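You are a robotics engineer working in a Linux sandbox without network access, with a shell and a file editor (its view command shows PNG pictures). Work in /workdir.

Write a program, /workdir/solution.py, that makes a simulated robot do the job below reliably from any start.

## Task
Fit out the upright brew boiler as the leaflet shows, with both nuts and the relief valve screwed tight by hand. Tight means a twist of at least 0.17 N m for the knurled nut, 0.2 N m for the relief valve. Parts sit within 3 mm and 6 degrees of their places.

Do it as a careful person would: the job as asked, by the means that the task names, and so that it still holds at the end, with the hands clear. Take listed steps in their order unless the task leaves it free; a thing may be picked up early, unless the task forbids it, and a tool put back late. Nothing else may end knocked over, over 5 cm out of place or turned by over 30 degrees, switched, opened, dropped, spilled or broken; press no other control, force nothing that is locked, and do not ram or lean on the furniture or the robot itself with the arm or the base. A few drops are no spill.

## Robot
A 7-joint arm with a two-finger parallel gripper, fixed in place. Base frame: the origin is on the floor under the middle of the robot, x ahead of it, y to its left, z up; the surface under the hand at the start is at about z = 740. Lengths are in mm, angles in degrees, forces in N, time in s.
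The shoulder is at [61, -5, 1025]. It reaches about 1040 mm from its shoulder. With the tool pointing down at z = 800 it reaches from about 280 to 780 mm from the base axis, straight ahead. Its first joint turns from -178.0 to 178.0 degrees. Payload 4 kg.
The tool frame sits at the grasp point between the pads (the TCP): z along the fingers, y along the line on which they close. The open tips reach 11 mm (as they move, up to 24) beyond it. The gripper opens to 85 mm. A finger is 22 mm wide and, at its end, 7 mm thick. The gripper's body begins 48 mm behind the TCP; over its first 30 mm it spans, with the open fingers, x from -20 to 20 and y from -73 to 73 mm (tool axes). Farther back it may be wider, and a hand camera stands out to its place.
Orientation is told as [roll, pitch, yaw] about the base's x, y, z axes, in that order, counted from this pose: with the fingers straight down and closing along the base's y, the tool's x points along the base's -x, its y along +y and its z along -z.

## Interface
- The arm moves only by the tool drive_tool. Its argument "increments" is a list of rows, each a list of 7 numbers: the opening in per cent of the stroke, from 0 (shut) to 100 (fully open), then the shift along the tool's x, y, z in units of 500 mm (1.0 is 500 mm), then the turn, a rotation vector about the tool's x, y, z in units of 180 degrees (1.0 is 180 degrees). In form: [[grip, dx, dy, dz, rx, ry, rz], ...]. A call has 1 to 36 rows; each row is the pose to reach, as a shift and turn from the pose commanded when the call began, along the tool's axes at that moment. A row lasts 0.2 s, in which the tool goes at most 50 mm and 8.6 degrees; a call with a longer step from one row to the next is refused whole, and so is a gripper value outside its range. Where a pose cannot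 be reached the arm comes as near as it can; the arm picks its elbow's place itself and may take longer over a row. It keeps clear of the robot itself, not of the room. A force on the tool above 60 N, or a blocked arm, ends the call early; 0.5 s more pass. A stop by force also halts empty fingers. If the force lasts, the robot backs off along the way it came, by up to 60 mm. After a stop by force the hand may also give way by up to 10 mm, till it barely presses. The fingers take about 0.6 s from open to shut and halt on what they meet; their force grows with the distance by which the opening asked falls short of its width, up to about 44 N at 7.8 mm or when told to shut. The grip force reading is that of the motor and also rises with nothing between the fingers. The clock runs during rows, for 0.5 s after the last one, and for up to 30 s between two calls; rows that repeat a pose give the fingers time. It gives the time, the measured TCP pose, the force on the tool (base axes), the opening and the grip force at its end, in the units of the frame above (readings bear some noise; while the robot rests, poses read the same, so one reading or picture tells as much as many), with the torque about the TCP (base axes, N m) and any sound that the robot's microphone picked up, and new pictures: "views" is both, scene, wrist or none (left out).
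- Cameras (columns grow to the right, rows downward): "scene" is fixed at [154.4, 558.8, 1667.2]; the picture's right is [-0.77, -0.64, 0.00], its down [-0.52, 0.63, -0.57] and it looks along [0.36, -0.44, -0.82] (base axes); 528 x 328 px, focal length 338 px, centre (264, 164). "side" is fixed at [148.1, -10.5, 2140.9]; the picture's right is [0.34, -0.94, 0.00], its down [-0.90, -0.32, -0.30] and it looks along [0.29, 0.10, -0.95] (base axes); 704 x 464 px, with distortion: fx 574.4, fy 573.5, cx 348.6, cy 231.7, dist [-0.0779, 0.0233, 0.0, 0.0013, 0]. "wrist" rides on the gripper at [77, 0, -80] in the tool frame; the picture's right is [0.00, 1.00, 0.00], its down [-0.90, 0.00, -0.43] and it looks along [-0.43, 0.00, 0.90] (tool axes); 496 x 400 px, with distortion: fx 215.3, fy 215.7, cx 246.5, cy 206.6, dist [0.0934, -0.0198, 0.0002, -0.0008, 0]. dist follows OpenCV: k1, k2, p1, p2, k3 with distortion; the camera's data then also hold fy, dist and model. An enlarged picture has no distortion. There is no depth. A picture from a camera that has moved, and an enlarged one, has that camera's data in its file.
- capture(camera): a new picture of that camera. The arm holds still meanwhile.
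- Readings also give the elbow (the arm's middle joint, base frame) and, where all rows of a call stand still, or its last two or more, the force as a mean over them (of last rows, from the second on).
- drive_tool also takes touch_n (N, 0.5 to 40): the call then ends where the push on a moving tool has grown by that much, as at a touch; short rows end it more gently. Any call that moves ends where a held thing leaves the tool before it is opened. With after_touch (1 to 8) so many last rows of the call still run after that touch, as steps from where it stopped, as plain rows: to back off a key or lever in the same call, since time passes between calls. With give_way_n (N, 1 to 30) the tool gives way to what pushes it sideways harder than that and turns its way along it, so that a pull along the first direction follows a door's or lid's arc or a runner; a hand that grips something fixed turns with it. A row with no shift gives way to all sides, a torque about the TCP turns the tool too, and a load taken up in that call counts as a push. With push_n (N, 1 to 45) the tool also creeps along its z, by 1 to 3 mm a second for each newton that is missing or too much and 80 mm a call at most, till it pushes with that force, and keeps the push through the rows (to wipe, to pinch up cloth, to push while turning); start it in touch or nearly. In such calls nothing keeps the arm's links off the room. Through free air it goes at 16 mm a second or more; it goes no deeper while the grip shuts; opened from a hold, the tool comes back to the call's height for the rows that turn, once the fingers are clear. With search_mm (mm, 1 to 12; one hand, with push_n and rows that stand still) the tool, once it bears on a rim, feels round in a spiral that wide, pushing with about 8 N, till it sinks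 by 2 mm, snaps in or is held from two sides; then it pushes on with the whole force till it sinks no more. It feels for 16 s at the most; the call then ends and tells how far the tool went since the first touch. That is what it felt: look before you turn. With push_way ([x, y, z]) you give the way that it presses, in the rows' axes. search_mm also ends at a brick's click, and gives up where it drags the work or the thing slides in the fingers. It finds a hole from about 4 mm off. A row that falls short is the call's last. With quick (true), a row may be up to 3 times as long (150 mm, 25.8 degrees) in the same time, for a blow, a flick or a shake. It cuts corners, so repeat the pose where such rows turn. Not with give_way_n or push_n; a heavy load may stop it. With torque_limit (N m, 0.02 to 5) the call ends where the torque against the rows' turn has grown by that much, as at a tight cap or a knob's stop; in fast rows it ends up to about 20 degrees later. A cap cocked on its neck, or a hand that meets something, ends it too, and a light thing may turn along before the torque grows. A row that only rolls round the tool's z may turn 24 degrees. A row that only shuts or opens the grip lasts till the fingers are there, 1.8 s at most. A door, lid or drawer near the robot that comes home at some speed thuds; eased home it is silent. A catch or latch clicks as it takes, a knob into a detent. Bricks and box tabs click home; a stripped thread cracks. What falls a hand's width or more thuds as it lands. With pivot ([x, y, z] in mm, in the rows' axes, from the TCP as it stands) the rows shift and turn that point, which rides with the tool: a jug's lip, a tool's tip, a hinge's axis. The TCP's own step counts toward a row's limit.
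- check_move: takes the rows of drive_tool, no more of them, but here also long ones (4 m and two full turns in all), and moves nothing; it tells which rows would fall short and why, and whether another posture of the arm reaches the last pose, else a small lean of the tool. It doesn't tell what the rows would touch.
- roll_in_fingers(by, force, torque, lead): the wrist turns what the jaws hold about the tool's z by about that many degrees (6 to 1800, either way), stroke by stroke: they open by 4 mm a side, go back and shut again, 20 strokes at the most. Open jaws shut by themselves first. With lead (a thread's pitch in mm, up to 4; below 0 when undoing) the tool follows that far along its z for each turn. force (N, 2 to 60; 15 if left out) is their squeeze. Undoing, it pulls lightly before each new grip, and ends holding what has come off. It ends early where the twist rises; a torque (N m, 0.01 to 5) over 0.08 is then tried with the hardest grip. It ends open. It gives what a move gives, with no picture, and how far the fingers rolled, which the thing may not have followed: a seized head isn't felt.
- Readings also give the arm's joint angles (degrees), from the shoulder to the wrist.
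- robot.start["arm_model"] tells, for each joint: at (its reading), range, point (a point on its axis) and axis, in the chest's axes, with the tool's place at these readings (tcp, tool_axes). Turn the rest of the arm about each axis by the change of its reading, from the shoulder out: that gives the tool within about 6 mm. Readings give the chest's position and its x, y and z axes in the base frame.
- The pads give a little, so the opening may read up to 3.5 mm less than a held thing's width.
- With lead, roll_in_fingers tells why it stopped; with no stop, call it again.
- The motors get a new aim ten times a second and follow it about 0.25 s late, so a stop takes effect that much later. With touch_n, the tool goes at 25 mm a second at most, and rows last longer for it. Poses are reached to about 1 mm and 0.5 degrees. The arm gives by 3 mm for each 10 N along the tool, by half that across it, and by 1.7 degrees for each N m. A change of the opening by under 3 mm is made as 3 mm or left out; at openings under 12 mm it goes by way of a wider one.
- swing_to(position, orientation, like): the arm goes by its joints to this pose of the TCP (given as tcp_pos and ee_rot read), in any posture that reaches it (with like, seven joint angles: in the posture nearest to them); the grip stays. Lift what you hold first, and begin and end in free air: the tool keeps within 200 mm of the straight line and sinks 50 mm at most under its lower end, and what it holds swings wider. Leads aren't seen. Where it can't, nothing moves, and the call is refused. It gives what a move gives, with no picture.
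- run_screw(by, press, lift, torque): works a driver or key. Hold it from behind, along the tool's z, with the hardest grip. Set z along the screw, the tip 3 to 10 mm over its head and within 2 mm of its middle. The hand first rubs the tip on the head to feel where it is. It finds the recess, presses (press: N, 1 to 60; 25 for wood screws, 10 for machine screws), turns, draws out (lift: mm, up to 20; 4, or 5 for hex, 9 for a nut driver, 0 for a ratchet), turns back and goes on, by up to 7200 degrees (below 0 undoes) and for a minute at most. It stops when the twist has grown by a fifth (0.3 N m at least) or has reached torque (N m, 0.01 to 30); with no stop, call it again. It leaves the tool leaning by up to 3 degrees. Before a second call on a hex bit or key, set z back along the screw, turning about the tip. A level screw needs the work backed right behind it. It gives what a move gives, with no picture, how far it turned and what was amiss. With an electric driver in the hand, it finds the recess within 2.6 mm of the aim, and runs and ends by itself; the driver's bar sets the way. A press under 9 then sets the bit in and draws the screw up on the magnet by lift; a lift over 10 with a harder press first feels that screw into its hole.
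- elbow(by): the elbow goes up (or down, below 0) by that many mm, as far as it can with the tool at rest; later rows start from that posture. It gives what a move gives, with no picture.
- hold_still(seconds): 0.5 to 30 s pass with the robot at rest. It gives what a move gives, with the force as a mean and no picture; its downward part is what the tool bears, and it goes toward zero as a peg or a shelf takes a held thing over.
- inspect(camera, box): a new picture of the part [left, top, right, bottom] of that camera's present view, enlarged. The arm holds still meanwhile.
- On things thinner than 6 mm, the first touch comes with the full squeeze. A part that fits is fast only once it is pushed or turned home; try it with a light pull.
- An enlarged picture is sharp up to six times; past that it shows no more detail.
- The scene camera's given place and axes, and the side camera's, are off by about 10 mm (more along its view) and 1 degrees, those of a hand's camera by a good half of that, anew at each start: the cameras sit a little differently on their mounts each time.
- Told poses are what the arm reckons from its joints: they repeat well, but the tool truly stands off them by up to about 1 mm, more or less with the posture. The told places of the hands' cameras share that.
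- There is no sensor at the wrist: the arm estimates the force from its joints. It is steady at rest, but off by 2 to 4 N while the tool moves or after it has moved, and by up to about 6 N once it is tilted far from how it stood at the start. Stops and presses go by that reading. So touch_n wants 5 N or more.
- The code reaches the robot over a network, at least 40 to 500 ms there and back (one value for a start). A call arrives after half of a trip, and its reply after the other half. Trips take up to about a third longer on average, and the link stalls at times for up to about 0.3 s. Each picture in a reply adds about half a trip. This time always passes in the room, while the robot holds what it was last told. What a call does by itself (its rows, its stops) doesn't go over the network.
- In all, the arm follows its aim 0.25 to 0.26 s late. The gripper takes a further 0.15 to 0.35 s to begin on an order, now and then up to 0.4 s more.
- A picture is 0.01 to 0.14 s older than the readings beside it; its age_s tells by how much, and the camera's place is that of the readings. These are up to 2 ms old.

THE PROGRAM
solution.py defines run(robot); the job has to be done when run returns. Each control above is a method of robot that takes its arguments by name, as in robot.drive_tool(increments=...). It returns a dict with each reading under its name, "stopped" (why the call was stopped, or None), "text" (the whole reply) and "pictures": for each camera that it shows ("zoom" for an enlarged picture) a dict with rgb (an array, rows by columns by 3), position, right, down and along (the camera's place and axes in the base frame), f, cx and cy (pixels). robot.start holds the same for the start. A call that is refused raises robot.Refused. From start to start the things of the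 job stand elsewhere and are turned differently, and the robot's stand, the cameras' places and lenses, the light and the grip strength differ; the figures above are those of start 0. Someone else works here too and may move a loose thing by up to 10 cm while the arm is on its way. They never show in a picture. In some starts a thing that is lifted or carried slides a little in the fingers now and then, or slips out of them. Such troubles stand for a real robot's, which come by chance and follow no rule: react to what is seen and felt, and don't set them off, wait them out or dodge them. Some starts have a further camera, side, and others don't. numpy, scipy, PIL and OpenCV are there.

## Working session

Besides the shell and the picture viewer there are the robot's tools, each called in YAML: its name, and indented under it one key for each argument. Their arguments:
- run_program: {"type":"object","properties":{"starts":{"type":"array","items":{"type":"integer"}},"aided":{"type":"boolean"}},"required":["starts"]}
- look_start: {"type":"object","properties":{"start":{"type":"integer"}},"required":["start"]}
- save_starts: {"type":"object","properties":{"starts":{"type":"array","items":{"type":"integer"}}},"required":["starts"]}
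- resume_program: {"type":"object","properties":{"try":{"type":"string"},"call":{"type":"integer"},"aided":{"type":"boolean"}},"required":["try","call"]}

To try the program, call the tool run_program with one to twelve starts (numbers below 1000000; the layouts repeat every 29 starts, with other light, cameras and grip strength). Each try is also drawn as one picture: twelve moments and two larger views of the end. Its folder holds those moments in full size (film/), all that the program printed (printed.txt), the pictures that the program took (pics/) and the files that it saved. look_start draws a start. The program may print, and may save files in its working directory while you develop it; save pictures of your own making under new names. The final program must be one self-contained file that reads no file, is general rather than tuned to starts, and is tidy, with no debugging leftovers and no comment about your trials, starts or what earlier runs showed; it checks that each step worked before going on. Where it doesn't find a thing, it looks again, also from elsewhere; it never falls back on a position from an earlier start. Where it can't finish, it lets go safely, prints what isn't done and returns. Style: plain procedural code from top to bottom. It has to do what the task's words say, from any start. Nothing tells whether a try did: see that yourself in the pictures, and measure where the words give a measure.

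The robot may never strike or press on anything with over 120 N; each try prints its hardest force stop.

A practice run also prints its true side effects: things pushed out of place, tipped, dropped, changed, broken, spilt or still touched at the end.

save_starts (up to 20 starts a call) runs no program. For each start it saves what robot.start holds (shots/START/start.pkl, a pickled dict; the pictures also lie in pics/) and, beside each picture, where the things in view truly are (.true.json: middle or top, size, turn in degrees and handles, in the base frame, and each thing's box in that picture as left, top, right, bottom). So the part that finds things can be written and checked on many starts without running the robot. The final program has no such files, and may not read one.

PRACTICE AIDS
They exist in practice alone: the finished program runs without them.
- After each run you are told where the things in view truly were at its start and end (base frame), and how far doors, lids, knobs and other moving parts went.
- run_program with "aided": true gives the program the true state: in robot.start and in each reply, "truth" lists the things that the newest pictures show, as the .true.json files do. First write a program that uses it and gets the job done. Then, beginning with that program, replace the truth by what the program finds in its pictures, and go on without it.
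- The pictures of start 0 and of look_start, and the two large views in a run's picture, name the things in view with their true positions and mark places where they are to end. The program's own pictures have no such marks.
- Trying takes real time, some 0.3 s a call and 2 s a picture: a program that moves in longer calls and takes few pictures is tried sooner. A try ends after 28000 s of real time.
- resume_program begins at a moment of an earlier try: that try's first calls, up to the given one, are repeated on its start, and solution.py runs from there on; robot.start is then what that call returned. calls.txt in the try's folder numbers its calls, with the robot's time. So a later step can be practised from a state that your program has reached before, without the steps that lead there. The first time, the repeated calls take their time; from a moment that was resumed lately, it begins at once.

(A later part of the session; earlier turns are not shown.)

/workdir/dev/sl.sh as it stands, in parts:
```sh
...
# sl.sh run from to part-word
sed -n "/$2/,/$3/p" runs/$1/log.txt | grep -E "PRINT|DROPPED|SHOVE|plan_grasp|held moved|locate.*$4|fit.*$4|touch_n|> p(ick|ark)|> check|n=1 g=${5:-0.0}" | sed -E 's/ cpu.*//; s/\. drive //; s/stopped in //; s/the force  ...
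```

```bash
cd /workdir; for s in 42 44 47 48 62 63 65 67; do echo == $s; grep -E " cam " runs/032_start$s/log.txt | head -1; grep -E "< locate|track_boiler" runs/032_start$s/log.txt | grep -v "truth \[\]" | sed -E 's/ cpu.*//; s/ +/ /g' | awk '{k=$5 $6; if (c[k]++ <2) print}' | cut -c1-170 | head -16; done
```

```text
== 42
 cam [-3.2 -1.7 12.2] [0.11, -0.13, -0.37] cpu 20.7
 62.7 #33 < locate heating element [ 666.3 -371.7 794.8] yaw 152.0 tilt 0.0 sure 0.66 truth [([666.0, -372.0, 790.0], 152.0, 0)]
 62.7 #33 < locate gasket [626.6 290.7 757.5] yaw 121.0 tilt 0.0 sure 0.84 truth [([627.0, 291.0, 757.0], -59.0, 0)]
 62.7 #33 < locate thermostat probe [ 649.4 -215.6 786.2] yaw 19.9 tilt 0.0 sure 0.60 truth [([649.0, -215.0, 787.0], -109.0, 0)]
 62.7 #33 < locate relief valve [ 518.7 -243.3 760.5] yaw -129.0 tilt 93.0 sure 0.63 truth [([518.0, -243.0, 760.0], -10.0, 93)]
 62.7 #33 < locate first nut [435.5 171.9 746. ] yaw -1.5 tilt 0.0 sure 0.84 truth [([436.0, 173.0, 746.0], -93.0, 0), ([587.0, 143.0, 754.0], -5.0, 0)]
 62.7 #33 < locate first nut [587.1 142.4 754. ] yaw -16.8 tilt 0.0 sure 0.75 truth [([436.0, 173.0, 746.0], -93.0, 0), ([587.0, 143.0, 754.0], -5.0, 0)]
 62.7 #33 < locate copper washer [667.2 215.7 757.1] yaw -170.6 tilt 0.0 sure 0.81 truth [([668.0, 216.0, 757.0], -59.0, 0)]
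 80.4 #37 < locate gasket [627. 291. 757.5] yaw 120.8 tilt 0.0 sure 0.82 truth [([627.0, 291.0, 757.0], -59.0, 0)]
 94.0 #46 < track_boiler True [614.8 -14. 740. ] yaw 21.6 tilt 0.3 truth [([616.0, -14.0, 816.0], 22.0, 0)]
 111.6 #59 < locate heating element [ 666.8 -371.8 794. ] yaw 152.0 tilt 0.0 sure 0.68 truth [([666.0, -372.0, 790.0], 152.0, 0)]
 126.6 #67 < track_boiler True [614.9 -14. 740. ] yaw 21.7 tilt 0.3 truth [([616.0, -14.0, 816.0], 22.0, 0)]
 166.4 #91 < track_boiler True [614.7 -14.3 740. ] yaw 21.6 tilt 0.3 truth [([616.0, -14.0, 816.0], 22.0, 0)]
 412.2 #151 < track_boiler True [614.7 -14.5 740. ] yaw 21.9 tilt 0.3 truth [([615.0, -14.0, 816.0], 22.0, 0)]
 648.3 #199 < locate thermostat probe [ 649.3 -215.6 785.6] yaw 8.7 tilt 0.0 sure 0.70 truth [([649.0, -215.0, 787.0], -109.0, 0)]
 660.5 #207 < track_boiler True [614.2 -15. 740. ] yaw 21.9 tilt 0.3 truth [([615.0, -15.0, 816.0], 22.0, 0)]
 681.2 #221 < locate copper washer [667.8 216.4 757.1] yaw -2.7 tilt 0.0 sure 0.77 truth [([668.0, 216.0, 757.0], -59.0, 0)]
== 44
 cam [ 0.3 -2.  -8.2] [-0.56, 0.05, -0.21] cpu 19.8
 61.6 #33 < locate heating element [ 769.2 -274.7 794. ] yaw 98.0 tilt 0.0 sure 0.63 truth [([769.0, -274.0, 790.0], -82.0, 0)]
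 61.6 #33 < locate gasket [619.9 322.1 757.5] yaw 87.1 tilt 0.0 sure 0.77 truth [([619.0, 322.0, 757.0], -92.0, 0)]
 61.6 #33 < locate thermostat probe [ 684.3 -165.4 786.8] yaw -4.1 tilt 0.0 sure 0.53 truth [([684.0, -165.0, 787.0], -87.0, 0)]
 61.6 #33 < locate relief valve [ 641.5 -161.6 760.4] yaw -170.0 tilt 92.7 sure 0.66 truth [([641.0, -161.0, 760.0], -110.0, 93)]
 61.6 #33 < locate first nut [427.3 338.6 746. ] yaw 5.1 tilt 0.0 sure 0.82 truth [([426.0, 338.0, 746.0], 103.0, 0), ([473.0, 261.0, 752.0], 47.0, 37)]
 61.6 #33 < locate first nut [474.3 261.6 752.5] yaw 177.1 tilt 43.6 sure 0.69 truth [([426.0, 338.0, 746.0], 103.0, 0), ([473.0, 261.0, 752.0], 47.0, 37)]
 61.6 #33 < locate copper washer [613.4 237.3 757.1] yaw -173.1 tilt 0.0 sure 0.86 truth [([613.0, 237.0, 757.0], -92.0, 0)]
 80.8 #37 < locate gasket [619.8 321.7 757.5] yaw 87.8 tilt 0.0 sure 0.80 truth [([619.0, 322.0, 757.0], -92.0, 0)]
 96.6 #46 < track_boiler True [563.8 41.9 739.6] yaw -50.1 tilt 0.2 truth [([563.0, 42.0, 816.0], -50.0, 0)]
 116.7 #59 < locate heating element [ 769.4 -274.9 794.3] yaw 98.3 tilt 0.0 sure 0.65 truth [([769.0, -274.0, 790.0], -82.0, 0)]
 134.1 #68 < track_boiler True [563.7 42.3 739.6] yaw -49.8 tilt 0.2 truth [([563.0, 42.0, 816.0], -50.0, 0)]
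 172.2 #90 < track_boiler True [563.5 42. 739.6] yaw -50.2 tilt 0.2 truth [([563.0, 42.0, 816.0], -50.0, 0)]
 442.7 #153 < track_boiler True [563.5 42.6 739.6] yaw -50.1 tilt 0.2 truth [([563.0, 42.0, 816.0], -50.0, 0)]
 689.1 #200 < locate thermostat probe [ 684.6 -166.3 786. ] yaw -25.7 tilt 0.0 sure 0.69 truth [([684.0, -165.0, 787.0], -87.0, 0)]
 702.0 #208 < track_boiler True [564.1 41.9 739.6] yaw -50.2 tilt 0.2 truth [([563.0, 42.0, 816.0], -50.0, 0)]
 711.7 #214 < track_boiler True [563.9 41.7 739.6] yaw -50.5 tilt 0.2 truth [([563.0, 42.0, 816.0], -50.0, 0)]
== 47
 cam [ 1.5 -1.7 12.1] [0.11, -0.13, -0.08] cpu 22.8
 57.1 #33 < locate heating element [ 574.5 -251.5 801.8] yaw 139.3 tilt 0.0 sure 0.71 truth [([575.0, -251.0, 798.0], -40.0, 0)]
 57.1 #33 < locate gasket [606.6 389.1 757.5] yaw 87.5 tilt 0.0 sure 0.81 truth [([607.0, 390.0, 757.0], -93.0, 0)]
 57.1 #33 < locate thermostat probe [620.2 -96.5 785.4] yaw 52.6 tilt 0.0 sure 0.60 truth [([620.0, -96.0, 787.0], -69.0, 0)]
 57.1 #33 < locate relief valve [406.4 5.3 752.4] yaw -118.7 tilt 91.9 sure 0.70 truth [([406.0, 6.0, 752.0], -59.0, 93)]
 57.1 #33 < locate first nut [379.2 247.5 746. ] yaw -1.4 tilt 0.0 sure 0.90 truth [([506.0, 509.0, 746.0], -107.0, 0), ([379.0, 249.0, 746.0], 115.0, 0)]
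 57.1 #33 < locate first nut [506.9 507.5 746. ] yaw 73.0 tilt 0.0 sure 0.88 truth [([506.0, 509.0, 746.0], -107.0, 0), ([379.0, 249.0, 746.0], 115.0, 0)]
 57.1 #33 < locate copper washer [599.8 304.1 757.1] yaw 6.2 tilt 0.0 sure 0.87 truth [([600.0, 306.0, 757.0], -93.0, 0)]
 76.3 #37 < locate gasket [606.7 389.4 757.5] yaw 87.5 tilt 0.0 sure 0.82 truth [([607.0, 390.0, 757.0], -93.0, 0)]
 89.5 #45 < track_boiler True [581.2 134. 739.6] yaw -35.9 tilt 0.2 truth [([581.0, 134.0, 816.0], -36.0, 0)]
 109.5 #60 < locate heating element [ 574.6 -251.1 801.9] yaw 139.7 tilt 0.0 sure 0.75 truth [([575.0, -251.0, 798.0], -40.0, 0)]
 122.3 #68 < track_boiler True [581.2 134.2 739.6] yaw -35.8 tilt 0.2 truth [([581.0, 134.0, 816.0], -36.0, 0)]
 156.9 #91 < track_boiler True [581.1 134.3 739.6] yaw -35.8 tilt 0.2 truth [([581.0, 134.0, 816.0], -36.0, 0)]
 427.2 #168 < track_boiler True [581.1 133.9 739.6] yaw -36.1 tilt 0.2 truth [([581.0, 134.0, 816.0], -36.0, 0)]
 427.2 #168 < locate thermostat probe [620.5 -96.8 785.7] yaw 23.2 tilt 0.0 sure 0.62 truth [([620.0, -96.0, 787.0], -69.0, 0)]
 427.2 #168 < locate relief valve [406.3 5.2 752.4] yaw -119.2 tilt 91.9 sure 0.71 truth [([406.0, 6.0, 752.0], -59.0, 93)]
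 427.2 #168 < locate copper washer [599.4 304.1 757.1] yaw -146.4 tilt 0.0 sure 0.87 truth [([600.0, 306.0, 757.0], -93.0, 0)]
== 48
 cam [ 5.8 -1.7 -6.6] [0.8, 0.08, -0.06] cpu 21.1
 63.0 #33 < locate heating element [556.8 18.3 794. ] yaw 160.1 tilt 0.0 sure 0.69 truth [([557.0, 19.0, 790.0], 160.0, 0)]
 63.0 #33 < locate gasket [704.2 354.2 757.5] yaw -90.4 tilt 0.0 sure 0.79 truth [([704.0, 355.0, 757.0], -90.0, 0)]
 63.0 #33 < locate thermostat probe [ 747.8 -204.2 785.1] yaw -10.0 tilt 0.0 sure 0.48 truth [([748.0, -204.0, 787.0], -126.0, 0)]
 63.0 #33 < locate relief valve [ 634.5 -146.4 760.4] yaw -142.6 tilt 93.0 sure 0.60 truth [([634.0, -147.0, 760.0], -24.0, 93)]
 63.0 #33 < locate first nut [567.6 437.7 746. ] yaw 95.5 tilt 0.0 sure 0.87 truth [([567.0, 439.0, 746.0], -14.0, 0), ([481.0, 284.0, 746.0], -128.0, 0)]
 63.0 #33 < locate first nut [481. 283.1 746. ] yaw 8.2 tilt 0.0 sure 0.83 truth [([567.0, 439.0, 746.0], -14.0, 0), ([481.0, 284.0, 746.0], -128.0, 0)]
 63.0 #33 < locate copper washer [700.8 269.1 757.1] yaw -138.4 tilt 0.0 sure 0.76 truth [([701.0, 270.0, 757.0], -90.0, 0)]
 82.0 #37 < locate gasket [704. 354. 757.5] yaw 89.9 tilt 0.0 sure 0.77 truth [([704.0, 355.0, 757.0], -90.0, 0)]
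 97.7 #45 < track_boiler True [734.2 107.2 739.4] yaw -22.8 tilt 0.1 truth [([734.0, 108.0, 816.0], -23.0, 0)]
 118.8 #59 < locate heating element [556.8 18.1 794. ] yaw 159.6 tilt 0.0 sure 0.63 truth [([557.0, 19.0, 790.0], 160.0, 0)]
 170.9 #90 < track_boiler True [734.5 107.5 739.4] yaw -22.6 tilt 0.1 truth [([734.0, 108.0, 816.0], -23.0, 0)]
 170.9 #90 < locate thermostat probe [ 747.8 -203.9 787.2] yaw 46.6 tilt 0.0 sure 0.55 truth [([748.0, -204.0, 787.0], -126.0, 0)]
 170.9 #90 < locate relief valve [ 634.6 -146.5 760.4] yaw -83.1 tilt 92.6 sure 0.61 truth [([634.0, -147.0, 760.0], -24.0, 93)]
 170.9 #90 < locate copper washer [700.8 269.2 757.1] yaw -163.2 tilt 0.0 sure 0.78 truth [([701.0, 270.0, 757.0], -90.0, 0)]
 242.4 #127 < track_boiler True [734.2 107.6 739.4] yaw -22.6 tilt 0.1 truth [([734.0, 108.0, 816.0], -23.0, 0)]
 304.9 #160 < track_boiler True [734.6 108. 739.4] yaw -22.7 tilt 0.1 truth [([734.0, 108.0, 816.0], -23.0, 0)]
== 62
 cam [-3.2  3.   1.1] [-0.12, -0.07, 0.42] cpu 21.6
 58.6 #33 < locate heating element [613.9 -45.4 801.9] yaw 133.3 tilt 0.0 sure 0.74 truth [([614.0, -46.0, 798.0], -47.0, 0)]
 58.6 #33 < locate gasket [673.3 466. 757.5] yaw 75.1 tilt 0.0 sure 0.85 truth [([673.0, 466.0, 757.0], -105.0, 0)]
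 58.6 #33 < locate thermostat probe [663.1 -85.2 784.8] yaw 47.7 tilt 0.0 sure 0.61 truth [([663.0, -85.0, 787.0], -124.0, 0)]
 58.6 #33 < locate relief valve [513.4 -51.5 758.9] yaw -6.2 tilt 74.3 sure 0.72 truth [([513.0, -51.0, 759.0], 53.0, 74)]
 58.6 #33 < locate first nut [438.1 327.1 746. ] yaw 98.9 tilt 0.0 sure 0.87 truth [([600.0, 392.0, 754.0], -60.0, 0), ([438.0, 327.0, 746.0], -27.0, 0)]
 58.6 #33 < locate first nut [600.3 391.8 754. ] yaw 38.0 tilt 0.0 sure 0.69 truth [([600.0, 392.0, 754.0], -60.0, 0), ([438.0, 327.0, 746.0], -27.0, 0)]
 58.6 #33 < locate copper washer [649.7 384.8 757.1] yaw 3.8 tilt 0.0 sure 0.86 truth [([649.0, 384.0, 757.0], -105.0, 0)]
 79.3 #37 < locate gasket [673.9 465.9 757.5] yaw -104.8 tilt 0.0 sure 0.76 truth [([673.0, 466.0, 757.0], -105.0, 0)]
 92.2 #45 < track_boiler True [549.6 161.7 739.4] yaw 33.4 tilt 0.2 truth [([549.0, 162.0, 816.0], 33.0, 0)]
 111.7 #58 < locate heating element [613.6 -45.5 801.9] yaw 133.0 tilt 0.0 sure 0.73 truth [([614.0, -46.0, 798.0], -47.0, 0)]
 127.5 #66 < track_boiler True [549.5 162.7 739.4] yaw 33.3 tilt 0.2 truth [([549.0, 162.0, 816.0], 33.0, 0)]
 195.2 #107 < track_boiler True [549.5 162.6 739.4] yaw 33.4 tilt 0.2 truth [([549.0, 162.0, 816.0], 33.0, 0)]
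 195.2 #107 < locate thermostat probe [663.3 -84.9 785. ] yaw 3.1 tilt 0.0 sure 0.57 truth [([663.0, -85.0, 787.0], -124.0, 0)]
 195.2 #107 < locate relief valve [513.4 -51.4 758.9] yaw -66.2 tilt 74.3 sure 0.73 truth [([513.0, -51.0, 759.0], 53.0, 74)]
 195.2 #107 < locate copper washer [649.4 384.6 757.1] yaw -4.8 tilt 0.0 sure 0.85 truth [([649.0, 384.0, 757.0], -105.0, 0)]
 229.4 #121 < track_boiler True [549.4 162.1 739.4] yaw 33.4 tilt 0.2 truth [([549.0, 162.0, 816.0], 33.0, 0)]
== 63
 cam [-0.2  0.7 -4.1] [-0.47, 0.07, -0.63] cpu 19.0
 70.4 #33 < locate heating element [ 519.3 -122.9 794. ] yaw 171.1 tilt 0.0 sure 0.62 truth [([520.0, -122.0, 790.0], 171.0, 0)]
 70.4 #33 < locate gasket [643.1 375.1 757.5] yaw -93.4 tilt 0.0 sure 0.72 truth [([643.0, 377.0, 757.0], -93.0, 0)]
 70.4 #33 < locate thermostat probe [758.2 -60.3 783.1] yaw -5.8 tilt 0.0 sure 0.46 truth [([759.0, -59.0, 787.0], -65.0, 0)]
 70.4 #33 < locate relief valve [575.6 -19.2 753.5] yaw -29.6 tilt 96.8 sure 0.62 truth [([577.0, -19.0, 752.0], 28.0, 93)]
 70.4 #33 < locate first nut [638.4 513. 746. ] yaw 25.3 tilt 0.0 sure 0.76 truth [([638.0, 516.0, 746.0], -104.0, 0), ([594.0, 309.0, 754.0], -83.0, 0)]
 70.4 #33 < locate first nut [593.3 307.1 754. ] yaw -5.5 tilt 0.0 sure 0.67 truth [([638.0, 516.0, 746.0], -104.0, 0), ([594.0, 309.0, 754.0], -83.0, 0)]
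 70.4 #33 < locate copper washer [635.5 290.5 757.1] yaw -3.1 tilt 0.0 sure 0.79 truth [([636.0, 293.0, 757.0], -93.0, 0)]
 90.1 #37 < locate gasket [643.4 375.4 757.5] yaw -93.2 tilt 0.0 sure 0.78 truth [([643.0, 377.0, 757.0], -93.0, 0)]
 105.9 #46 < track_boiler True [704.3 128. 738.7] yaw 77.6 tilt 0.2 truth [([704.0, 129.0, 816.0], 78.0, 0)]
 127.7 #59 < locate heating element [ 519.4 -122.8 794. ] yaw 170.8 tilt 0.0 sure 0.65 truth [([520.0, -122.0, 790.0], 171.0, 0)]
 143.1 #67 < track_boiler True [703.6 127.6 738.7] yaw 77.0 tilt 0.2 truth [([704.0, 129.0, 816.0], 78.0, 0)]
 220.6 #109 < track_boiler True [704.3 128.1 738.7] yaw 77.6 tilt 0.2 truth [([704.0, 129.0, 816.0], 78.0, 0)]
 220.6 #109 < locate thermostat probe [758.3 -60.5 783.6] yaw 38.2 tilt 0.0 sure 0.46 truth [([759.0, -59.0, 787.0], -65.0, 0)]
 220.6 #109 < locate relief valve [573.4 -17.4 756.4] yaw 157.3 tilt 107.4 sure 0.46 truth [([577.0, -19.0, 752.0], 28.0, 93)]
 220.6 #109 < locate copper washer [635.6 290.6 757.1] yaw -3.7 tilt 0.0 sure 0.77 truth [([636.0, 293.0, 757.0], -93.0, 0)]
 252.7 #121 < track_boiler True [704.1 127.6 738.7] yaw 77.6 tilt 0.2 truth [([704.0, 129.0, 816.0], 78.0, 0)]
== 65
 cam [-7.2  0.2  3.2] [0.27, 0.13, -0.0] cpu 22.6
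 64.6 #33 < locate heating element [ 641.8 -219.1 794. ] yaw 119.7 tilt 0.0 sure 0.60 truth [([642.0, -220.0, 790.0], -60.0, 0)]
 64.6 #33 < locate gasket [537.7 321.9 757.5] yaw -73.2 tilt 0.0 sure 0.78 truth [([539.0, 322.0, 757.0], -73.0, 0)]
 64.6 #33 < locate thermostat probe [ 566.2 -214.4 794.1] yaw 35.6 tilt 0.0 sure 0.34 truth [([566.0, -216.0, 787.0], -98.0, 0)]
 64.6 #33 < locate relief valve [ 507.6 -161.5 756.9] yaw -85.6 tilt 79.5 sure 0.63 truth [([508.0, -162.0, 758.0], -26.0, 78)]
 64.6 #33 < locate first nut [592.9 205. 754. ] yaw -2.4 tilt 0.0 sure 0.75 truth [([445.0, 203.0, 754.0], -15.0, 0), ([594.0, 205.0, 754.0], -45.0, 0)]
 64.6 #33 < locate first nut [444.3 202. 754. ] yaw 1.9 tilt 0.0 sure 0.72 truth [([445.0, 203.0, 754.0], -15.0, 0), ([594.0, 205.0, 754.0], -45.0, 0)]
 64.6 #33 < locate copper washer [559.1 239.6 757.1] yaw -151.0 tilt 0.0 sure 0.87 truth [([560.0, 240.0, 757.0], -73.0, 0)]
 83.7 #37 < locate gasket [537.7 321.8 757.5] yaw -73.3 tilt 0.0 sure 0.80 truth [([539.0, 322.0, 757.0], -73.0, 0)]
 96.1 #45 < track_boiler True [531.7 47.5 739.1] yaw 12.9 tilt 0.1 truth [([532.0, 47.0, 816.0], 13.0, 0)]
 116.5 #59 < locate heating element [ 642.3 -219.4 794. ] yaw 119.9 tilt 0.0 sure 0.63 truth [([642.0, -220.0, 790.0], -60.0, 0)]
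 134.4 #67 < track_boiler True [531.5 47.3 739.1] yaw 12.8 tilt 0.1 truth [([532.0, 47.0, 816.0], 13.0, 0)]
 168.1 #88 < track_boiler True [531.6 47.3 739.1] yaw 12.8 tilt 0.1 truth [([532.0, 47.0, 816.0], 13.0, 0)]
 407.9 #142 < track_boiler True [531.6 48.1 739.1] yaw 12.7 tilt 0.1 truth [([532.0, 48.0, 816.0], 13.0, 0)]
 642.6 #190 < locate thermostat probe [ 565.3 -215.1 785.8] yaw 32.2 tilt 0.0 sure 0.64 truth [([566.0, -216.0, 787.0], -98.0, 0)]
 656.6 #199 < track_boiler True [530.8 47.8 739.1] yaw 12.3 tilt 0.1 truth [([532.0, 48.0, 816.0], 13.0, 0)]
 676.4 #212 < locate copper washer [559.2 240. 757.1] yaw -151.8 tilt 0.0 sure 0.66 truth [([560.0, 240.0, 757.0], -73.0, 0)]
== 67
 cam [ 5.1 -4.4 -7.4] [-0.18, -0.46, -0.23] cpu 22.0
 55.6 #33 < locate heating element [ 739.4 -269.6 762.5] yaw 20.7 tilt 81.4 sure 0.56 truth [([735.0, -270.0, 762.0], -115.0, 83)]
 55.6 #33 < locate gasket [741. 298.9 757.5] yaw 81.4 tilt 0.0 sure 0.84 truth [([740.0, 299.0, 757.0], -99.0, 0)]
 55.6 #33 < locate thermostat probe [ 622.5 -200.3 787.5] yaw 41.7 tilt 0.0 sure 0.53 truth [([622.0, -200.0, 787.0], -86.0, 0)]
 55.6 #33 < locate relief valve [ 583.9 -220.3 760.4] yaw 41.4 tilt 92.0 sure 0.63 truth [([583.0, -220.0, 760.0], 102.0, 93)]
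 55.6 #33 < locate first nut [552.8 264.7 746. ] yaw -4.9 tilt 0.0 sure 0.87 truth [([552.0, 265.0, 746.0], 28.0, 0), ([625.0, 106.0, 746.0], 128.0, 0)]
 55.6 #33 < locate first nut [625.8 105.8 746. ] yaw -1.9 tilt 0.0 sure 0.86 truth [([552.0, 265.0, 746.0], 28.0, 0), ([625.0, 106.0, 746.0], 128.0, 0)]
 55.6 #33 < locate copper washer [725. 215. 757.1] yaw 178.5 tilt 0.0 sure 0.82 truth [([725.0, 216.0, 757.0], -99.0, 0)]
 73.2 #37 < locate gasket [740.7 299. 757.5] yaw 81.5 tilt 0.0 sure 0.77 truth [([740.0, 299.0, 757.0], -99.0, 0)]
 87.2 #47 < track_boiler True [708.8 -24.8 739.8] yaw -97.9 tilt 0.4 truth [([708.0, -25.0, 816.0], -98.0, 0)]
 104.6 #60 < locate heating element [ 738.5 -269.9 762.3] yaw 18.7 tilt 83.1 sure 0.52 truth [([735.0, -270.0, 762.0], -115.0, 83)]
 171.3 #94 < track_boiler True [708.8 -24.7 739.8] yaw -97.8 tilt 0.4 truth [([708.0, -25.0, 816.0], -98.0, 0)]
 209.7 #117 < track_boiler True [708.9 -24.7 739.8] yaw -97.9 tilt 0.4 truth [([708.0, -25.0, 816.0], -98.0, 0)]
 455.1 #173 < track_boiler True [708.9 -24.5 739.8] yaw -97.8 tilt 0.4 truth [([708.0, -25.0, 816.0], -98.0, 0)]
 686.1 #222 < locate thermostat probe [ 622.2 -200.2 785.8] yaw 36.5 tilt 0.0 sure 0.70 truth [([622.0, -200.0, 787.0], -86.0, 0)]
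 703.2 #230 < track_boiler True [709.1 -24.8 739.8] yaw -97.7 tilt 0.4 truth [([708.0, -25.0, 816.0], -98.0, 0)]
 724.6 #245 < locate copper washer [725.2 216.1 757.1] yaw -178.6 tilt 0.0 sure 0.60 truth [([725.0, 216.0, 757.0], -99.0, 0)]
```

```bash
cd /workdir; for d in runs/02[0-9]_* runs/03[0-9]_*; do [ -f $d/log.txt ] || continue; n=$(grep -c "> pick copper" $d/log.txt); [ $n -gt 0 ] || continue; echo "$d picks $n : $(grep -A12 -m1 '> pick copper' $d/log.txt | grep -E 'g=21.0' | sed -E 's/ T \[[^]]*\]//; s/ q \[[^]]*\]//; s/ +/ /g; s/stopped in//; s/\. drive//' | cut -c1-130 | head -2 | tr '\n' '|')"; done | cut -c1-290
```

```text
runs/020_start0 picks 1 :  575.8 #232  n=1 g=21.0 -> [591.3, 381.8, 776.6] [-0.2, 0.2, -72.7] gap 24.0 F [-1.0, -0.3, -0.2] | 577.2 #233  n=3 g=21.0 -> [591.3, 381.4, 811.9] [-0.2, 0.2, -72.7] gap 24.0 F [-0.8, 0.8, 0.0] |
runs/020_start4 picks 1 :  607.6 #264  n=1 g=21.0 -> [651.2, 379.9, 777.4] [-5.4, 9.0, -111.4] gap 24.1 F [-0.5, -1.2, 1.6] | 609.0 #265  n=3 g=21.0 -> [651.2, 379.7, 812.7] [-5.4, 9.0, -111.4] gap 24.1 F [-2.0, -0.7, -0.6] |
runs/021_start1 picks 1 :  500.3 #207  n=1 g=21.0 -> [634.7, 365.4, 777.4] [0.2, 0.1, -95.2] gap 23.6 F [0.9, -1.0, 0.7] | 501.5 #208  n=3 g=21.0 -> [635.0, 364.9, 812.0] [0.2, 0.1, -95.2] gap 23.6 F [-0.7, -0.5, 1.5] |
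runs/021_start19 picks 1 :  468.1 #171  n=1 g=21.0 -> [700.9, 266.2, 777.2] [0.1, 11.9, -101.0] gap 23.6 F [3.1, -2.8, 3.7] | 469.7 #172  n=3 g=21.0 -> [700.6, 266.3, 812.9] [0.1, 11.9, -101.0] gap 23.6 F [1.9, -0.8, 2.6] |
runs/021_start4 picks 1 :  488.0 #204  n=1 g=21.0 -> [649.4, 381.4, 777.3] [0.1, 6.0, -112.9] gap 23.5 F [-2.4, -1.2, 3.3] | 489.4 #205  n=3 g=21.0 -> [649.2, 381.0, 811.8] [0.1, 5.9, -113.0] gap 23.5 F [-0.5, -1.3, -1.6] |
runs/021_start5 picks 1 :  433.2 #169  n=1 g=21.0 -> [635.3, 292.5, 776.5] [0.1, 0.1, -97.3] gap 23.9 F [0.6, -1.5, 1.1] | 434.6 #170  n=3 g=21.0 -> [635.5, 292.6, 811.8] [0.1, 0.1, -97.3] gap 23.9 F [0.4, 0.0, -0.5] |
runs/022_start10 picks 2 :  782.9 #432  n=1 g=21.0 -> [641.5, 365.0, 777.5] [-0.1, 0.1, -110.0] gap 23.7 F [1.2, 0.0, -0.5] | 784.3 #433  n=3 g=21.0 -> [641.0, 364.3, 812.2] [-0.2, 0.1, -110.0] gap 23.7 F [2.9, 0.6, -0.4] |
runs/022_start2 picks 1 :  537.5 #299  n=1 g=21.0 -> [603.3, 338.8, 776.8] [5.5, -2.9, -100.6] gap 23.6 F [1.8, 1.1, 0.5] | 538.9 #300  n=3 g=21.0 -> [603.0, 339.1, 812.1] [5.4, -2.9, -100.6] gap 23.6 F [0.8, -0.4, -1.8] |
runs/023_start10 picks 1 :  88.5 #43  n=1 g=21.0 -> [640.9, 365.1, 778.4] [0.4, -0.1, -88.4] gap 23.7 F [0.8, -0.5, 4.0] | 90.0 #44  n=3 g=21.0 -> [641.0, 364.7, 812.2] [0.2, -0.2, -88.4] gap 23.7 F [0.6, 1.5, 0.1] |
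runs/023_start3 picks 1 :  86.0 #44  n=1 g=21.0 -> [644.2, 384.0, 778.1] [0.1, -0.3, -86.4] gap 23.7 F [0.1, 1.7, 1.1] | 87.4 #45  n=3 g=21.0 -> [644.0, 384.0, 813.1] [0.0, -0.3, -86.4] gap 23.7 F [-0.1, 0.8, 0.8] |
runs/024_start10 picks 1 :  83.2 #43  n=1 g=21.0 -> [641.4, 364.6, 777.8] [0.2, 0.1, -95.1] gap 23.7 F [0.8, -0.4, 2.5] | 84.4 #44  n=3 g=21.0 -> [640.7, 364.9, 813.4] [0.2, 0.1, -95.1] gap 23.7 F [1.6, 1.8, 1.2] |
runs/024_start3 picks 1 :  80.8 #43  n=1 g=21.0 -> [644.1, 384.3, 778.0] [-0.1, -0.3, -87.5] gap 23.7 F [-0.6, 1.4, 3.5] | 82.2 #44  n=3 g=21.0 -> [644.1, 384.0, 813.1] [-0.2, -0.3, -87.4] gap 23.7 F [0.9, 1.3, 1.0] |
runs/025_start4 picks 1 :  84.5 #42  n=1 g=21.0 -> [650.3, 381.4, 778.5] [-0.2, 6.2, -97.8] gap 23.5 F [-1.3, -0.7, 1.4] | 85.9 #43  n=3 g=21.0 -> [649.3, 381.3, 812.6] [-0.3, 6.2, -97.9] gap 23.5 F [-0.2, -0.5, -0.1] |
runs/025_start6 picks 1 :  82.4 #42  n=1 g=21.0 -> [616.4, 250.8, 777.6] [0.2, 6.2, -85.8] gap 24.0 F [-0.6, -0.6, -0.6] | 83.8 #43  n=3 g=21.0 -> [615.9, 250.6, 812.4] [0.2, 6.1, -85.8] gap 24.0 F [0.0, 0.4, 1.0] |
runs/026_start1 picks 1 :  661.6 #227  n=1 g=21.0 -> [635.2, 365.6, 778.8] [0.2, 0.2, 97.0] gap 24.0 F [-1.1, -0.3, 1.1] | 663.0 #228  n=3 g=21.0 -> [634.7, 365.8, 813.6] [0.2, 0.2, 97.0] gap 24.0 F [-1.4, -0.7, -0.2] |
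runs/026_start2 picks 1 :  658.2 #220  n=1 g=21.0 -> [605.3, 337.9, 778.4] [0.1, 0.1, 89.3] gap 23.9 F [1.1, 0.5, -1.5] | 659.8 #221  n=3 g=21.0 -> [604.7, 337.4, 812.8] [0.1, 0.1, 89.3] gap 23.9 F [0.3, 1.5, 0.5] |
runs/026_start3 picks 1 :  649.8 #216  n=1 g=21.0 -> [644.6, 384.0, 778.2] [-0.1, 0.0, -98.8] gap 24.1 F [-0.7, -0.1, 3.5] | 651.2 #217  n=3 g=21.0 -> [643.6, 384.2, 812.9] [-0.1, -0.1, -98.8] gap 24.1 F [0.0, 0.7, -0.7] |
runs/026_start5 picks 2 :  841.6 #260  n=1 g=21.0 -> [635.6, 293.6, 777.9] [-0.1, 0.0, 87.8] gap 23.9 F [0.5, -0.7, 1.2] | 843.0 #261  n=3 g=21.0 -> [636.0, 293.2, 813.2] [-0.1, -0.1, 87.7] gap 23.9 F [0.6, 0.3, 1.1] |
runs/026_start7 picks 1 :  801.0 #295  n=1 g=21.0 -> [560.7, 240.7, 777.4] [0.3, -0.2, 109.5] gap 24.1 F [1.9, -0.8, 0.3] | 802.6 #296  n=3 g=21.0 -> [560.8, 240.9, 812.3] [0.1, -0.2, 109.5] gap 24.1 F [2.0, 0.0, -0.5] |
runs/026_start8 picks 1 :  691.4 #216  n=1 g=21.0 -> [655.6, 244.1, 777.4] [0.3, -0.2, 87.2] gap 23.9 F [0.5, 0.9, 2.5] | 692.9 #217  n=3 g=21.0 -> [655.2, 244.0, 813.2] [0.3, -0.2, 87.2] gap 23.9 F [1.3, 0.4, -0.4] |
runs/028_start10 picks 1 :  788.5 #249  n=1 g=21.0 -> [641.1, 364.4, 777.6] [0.2, -0.2, -113.6] gap 23.7 F [-0.7, -1.5, -0.2] | 790.0 #250  n=3 g=21.0 -> [640.1, 364.2, 812.0] [-0.2, -0.4, -113.6] gap 23.7 F [1.0, 1.9, -0.9] |
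runs/028_start11 picks 1 :  730.5 #225  n=1 g=21.0 -> [612.2, 272.0, 778.2] [0.0, 11.8, -103.7] gap 24.0 F [0.6, -1.4, 2.6] | 732.1 #226  n=3 g=21.0 -> [612.6, 272.0, 812.7] [-0.1, 11.8, -103.7] gap 24.0 F [-0.7, -1.5, -1.2] |
runs/028_start12 picks 1 :  697.2 #223  n=1 g=21.0 -> [601.9, 270.6, 778.3] [0.2, -0.2, 101.1] gap 23.6 F [-1.2, 1.3, 3.0] | 698.9 #224  n=3 g=21.0 -> [602.1, 270.7, 812.8] [0.1, -0.2, 101.1] gap 23.6 F [-1.5, 2.1, -2.0] |
runs/028_start14 picks 1 :  647.9 #221  n=1 g=21.0 -> [654.3, 311.5, 779.3] [0.3, 0.2, -74.2] gap 23.5 F [0.5, 0.8, 2.1] | 648.9 #222  n=3 g=21.0 -> [653.2, 310.8, 813.1] [0.3, 0.2, -74.3] gap 23.5 F [0.1, 0.4, -0.4] |
runs/028_start16 picks 1 : 1244.0 #475  n=1 g=21.0 -> [612.5, 239.9, 777.5] [-0.2, 0.2, -86.7] gap 23.9 F [-0.1, -0.4, 0.3] |1249.8 #476  n=3 g=21.0 -> [612.1, 239.7, 812.9] [-0.1, 0.2, -86.7] gap 23.9 F [-0.9, 0.3, -1.1] |
runs/028_start17 picks 1 :  756.9 #231  n=1 g=21.0 -> [636.1, 269.3, 778.1] [0.1, 0.1, 77.9] gap 23.6 F [1.0, 1.9, -0.6] | 758.6 #232  n=3 g=21.0 -> [636.2, 269.8, 813.2] [0.1, 0.1, 77.9] gap 23.6 F [-0.5, 2.3, -0.7] |
runs/028_start8 picks 1 :  697.4 #221  n=1 g=21.0 -> [656.0, 244.1, 776.8] [0.1, 0.0, 87.2] gap 23.9 F [1.1, -0.1, 2.5] | 699.2 #222  n=3 g=21.0 -> [655.5, 243.4, 811.7] [0.1, 0.0, 87.2] gap 23.9 F [1.8, 0.6, -0.9] |
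runs/029_start0 picks 2 : 1350.8 #773  n=1 g=21.0 -> [590.4, 381.7, 777.9] [-0.1, -0.3, 91.9] gap 23.5 F [2.5, -0.1, 2.3] |1352.2 #774  n=3 g=21.0 -> [590.6, 381.4, 813.0] [-0.1, -0.3, 91.9] gap 23.5 F [1.6, 0.5, -0.6] |
runs/029_start12 picks 1 :  810.5 #434  n=1 g=21.0 -> [559.4, 288.4, 779.4] [-0.1, 0.2, 148.0] gap 23.6 F [0.2, 3.6, 3.3] | 812.0 #435  n=3 g=21.0 -> [559.4, 288.2, 812.5] [0.0, 0.1, 148.1] gap 23.6 F [-0.2, 1.1, 0.4] |
runs/029_start3 picks 2 :  790.4 #409  n=1 g=21.0 -> [682.0, 366.0, 781.1] [0.1, -12.3, -10.6] gap 21.2 F [-2.5, 0.9, 5.6] |
runs/029_start6 picks 2 :  695.1 #399  n=1 g=21.0 -> [616.3, 250.0, 777.8] [-0.3, 6.0, -99.0] gap 23.6 F [-1.8, 0.9, 0.9] | 696.4 #400  n=3 g=21.0 -> [616.5, 250.5, 813.5] [-0.3, 6.0, -99.0] gap 23.6 F [-0.9, -0.3, -1.0] |
runs/030_start11 picks 2 :  406.1 #198  n=1 g=21.0 -> [612.4, 272.8, 777.0] [0.0, 12.3, -104.2] gap 24.0 F [-1.0, -0.8, 1.7] | 407.5 #199  n=3 g=21.0 -> [612.0, 272.7, 813.1] [0.0, 11.9, -104.2] gap 24.0 F [-2.6, -0.7, 2.4] |
runs/030_start12 picks 1 :  742.1 #388  n=1 g=21.0 -> [601.0, 270.3, 777.8] [-0.1, 0.1, -90.2] gap 24.0 F [-1.3, 1.7, 1.8] | 744.2 #389  n=3 g=21.0 -> [601.2, 270.7, 812.5] [-0.1, 0.1, -90.2] gap 24.0 F [-1.3, 0.8, -0.1] |
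runs/030_start14 picks 2 :  933.3 #609  n=1 g=21.0 -> [653.3, 311.3, 777.8] [0.0, -0.1, -72.0] gap 24.0 F [-0.6, -0.6, 0.0] | 934.7 #610  n=3 g=21.0 -> [653.4, 311.4, 812.6] [0.0, -0.1, -72.0] gap 24.0 F [-0.9, 0.2, -0.9] |
runs/030_start6 picks 3 :  572.3 #253  n=1 g=21.0 -> [616.2, 254.9, 777.5] [-0.2, 6.2, 95.9] gap 24.0 F [-0.7, 0.2, 0.6] | 573.8 #254  n=3 g=21.0 -> [615.0, 254.5, 812.8] [-0.1, 6.3, 96.0] gap 24.0 F [0.5, -0.7, -1.2] |
runs/031_start0 picks 2 :  993.9 #573  n=1 g=21.0 -> [591.0, 381.8, 778.3] [0.0, -0.1, -82.8] gap 23.5 F [-0.9, 1.8, 2.5] | 994.9 #574  n=3 g=21.0 -> [591.0, 381.9, 813.6] [0.0, -0.1, -82.8] gap 23.5 F [0.9, 1.8, 0.2] |
runs/031_start1 picks 4 :  706.3 #423  n=1 g=21.0 -> [635.8, 364.7, 777.9] [0.3, 0.2, -72.6] gap 23.6 F [0.0, -1.2, 0.7] | 707.7 #424  n=3 g=21.0 -> [636.0, 364.9, 813.2] [0.0, 0.1, -72.6] gap 23.6 F [-2.1, -1.7, -0.1] |
runs/031_start12 picks 2 :  768.9 #404  n=1 g=21.0 -> [599.6, 268.3, 779.1] [-0.4, 12.0, -85.5] gap 23.6 F [-2.3, 1.6, 0.8] | 770.0 #405  n=3 g=21.0 -> [600.0, 268.2, 813.9] [-0.4, 12.0, -85.5] gap 23.6 F [-0.9, 3.5, -1.0] |
runs/031_start14 picks 2 :  625.9 #379  n=1 g=21.0 -> [654.6, 312.6, 777.3] [0.3, 0.0, -72.6] gap 23.5 F [0.3, 0.0, 0.9] | 626.9 #380  n=3 g=21.0 -> [653.5, 312.3, 812.7] [0.3, 0.0, -72.6] gap 23.5 F [-1.0, -0.7, 0.3] |
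runs/031_start2 picks 2 :  487.9 #306  n=1 g=21.0 -> [604.9, 337.9, 777.5] [-0.1, -0.1, 93.2] gap 23.9 F [0.3, 0.5, -0.2] | 489.0 #307  n=3 g=21.0 -> [605.6, 337.9, 812.6] [0.2, 0.1, 93.2] gap 23.9 F [1.6, -0.6, -0.1] |
runs/031_start3 picks 2 :  824.0 #476  n=1 g=21.0 -> [644.8, 384.1, 778.6] [0.5, 0.0, -87.2] gap 23.7 F [-0.2, 0.2, 3.5] | 825.4 #477  n=3 g=21.0 -> [644.3, 384.0, 812.2] [0.2, -0.1, -87.2] gap 23.7 F [-1.3, -0.1, 0.9] |
runs/032_start42 picks 1 :  687.1 #226  n=1 g=21.0 -> [667.3, 216.2, 778.3] [-0.2, 0.0, 132.1] gap 23.6 F [-0.5, 0.4, -0.9] | 688.4 #227  n=3 g=21.0 -> [667.2, 216.1, 812.9] [-0.2, 0.0, 132.2] gap 23.6 F [0.8, 0.9, -3.3] |
runs/032_start44 picks 1 :  742.5 #234  n=1 g=21.0 -> [613.5, 236.8, 777.5] [0.3, 0.2, -81.2] gap 23.6 F [-1.1, 0.1, 0.3] | 744.1 #235  n=3 g=21.0 -> [613.6, 237.4, 813.2] [0.4, 0.2, -81.2] gap 23.6 F [-0.2, -0.5, 0.1] |
runs/032_start47 picks 1 :  759.4 #276  n=1 g=21.0 -> [600.2, 304.7, 777.3] [-0.1, 0.2, -90.2] gap 24.0 F [0.7, -1.3, 1.2] | 761.4 #277  n=3 g=21.0 -> [599.9, 305.0, 813.2] [0.0, 0.2, -90.2] gap 24.0 F [0.8, -0.8, -1.6] |
runs/032_start48 picks 1 : 1063.9 #384  n=1 g=21.0 -> [701.3, 265.1, 778.0] [-0.4, 12.0, -93.2] gap 24.0 F [0.9, 2.9, -1.2] |1065.5 #385  n=3 g=21.0 -> [700.6, 264.7, 812.8] [-0.5, 12.0, -93.2] gap 24.0 F [0.5, 3.1, -1.0] |
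runs/032_start62 picks 1 :  882.9 #321  n=1 g=21.0 -> [647.5, 382.5, 777.6] [-0.4, 5.8, -112.2] gap 23.7 F [-0.4, -0.7, 1.4] | 884.4 #322  n=3 g=21.0 -> [647.6, 382.5, 813.1] [-0.4, 5.8, -112.2] gap 23.7 F [-0.9, -0.1, 0.9] |
runs/032_start63 picks 8 :  818.1 #256  n=1 g=21.0 -> [635.8, 290.8, 777.4] [0.1, 0.1, 90.5] gap 20.4 F [-2.3, -0.3, 1.8]  row 1: the held thing left the too|
runs/032_start65 picks 1 :  684.5 #219  n=1 g=21.0 -> [559.3, 240.1, 777.1] [0.1, 0.3, 117.8] gap 23.7 F [-2.3, 1.1, -1.8] | 686.0 #220  n=3 g=21.0 -> [559.7, 240.6, 812.8] [0.1, 0.3, 117.9] gap 23.7 F [-2.2, -0.2, -1.1] |
runs/032_start67 picks 1 :  730.4 #250  n=1 g=21.0 -> [724.8, 216.0, 777.3] [0.1, 0.3, 91.4] gap 23.7 F [0.9, 1.3, -0.4] | 731.8 #251  n=3 g=21.0 -> [725.1, 215.4, 812.3] [0.1, 0.3, 91.4] gap 23.7 F [1.4, 1.2, -2.3] |
```

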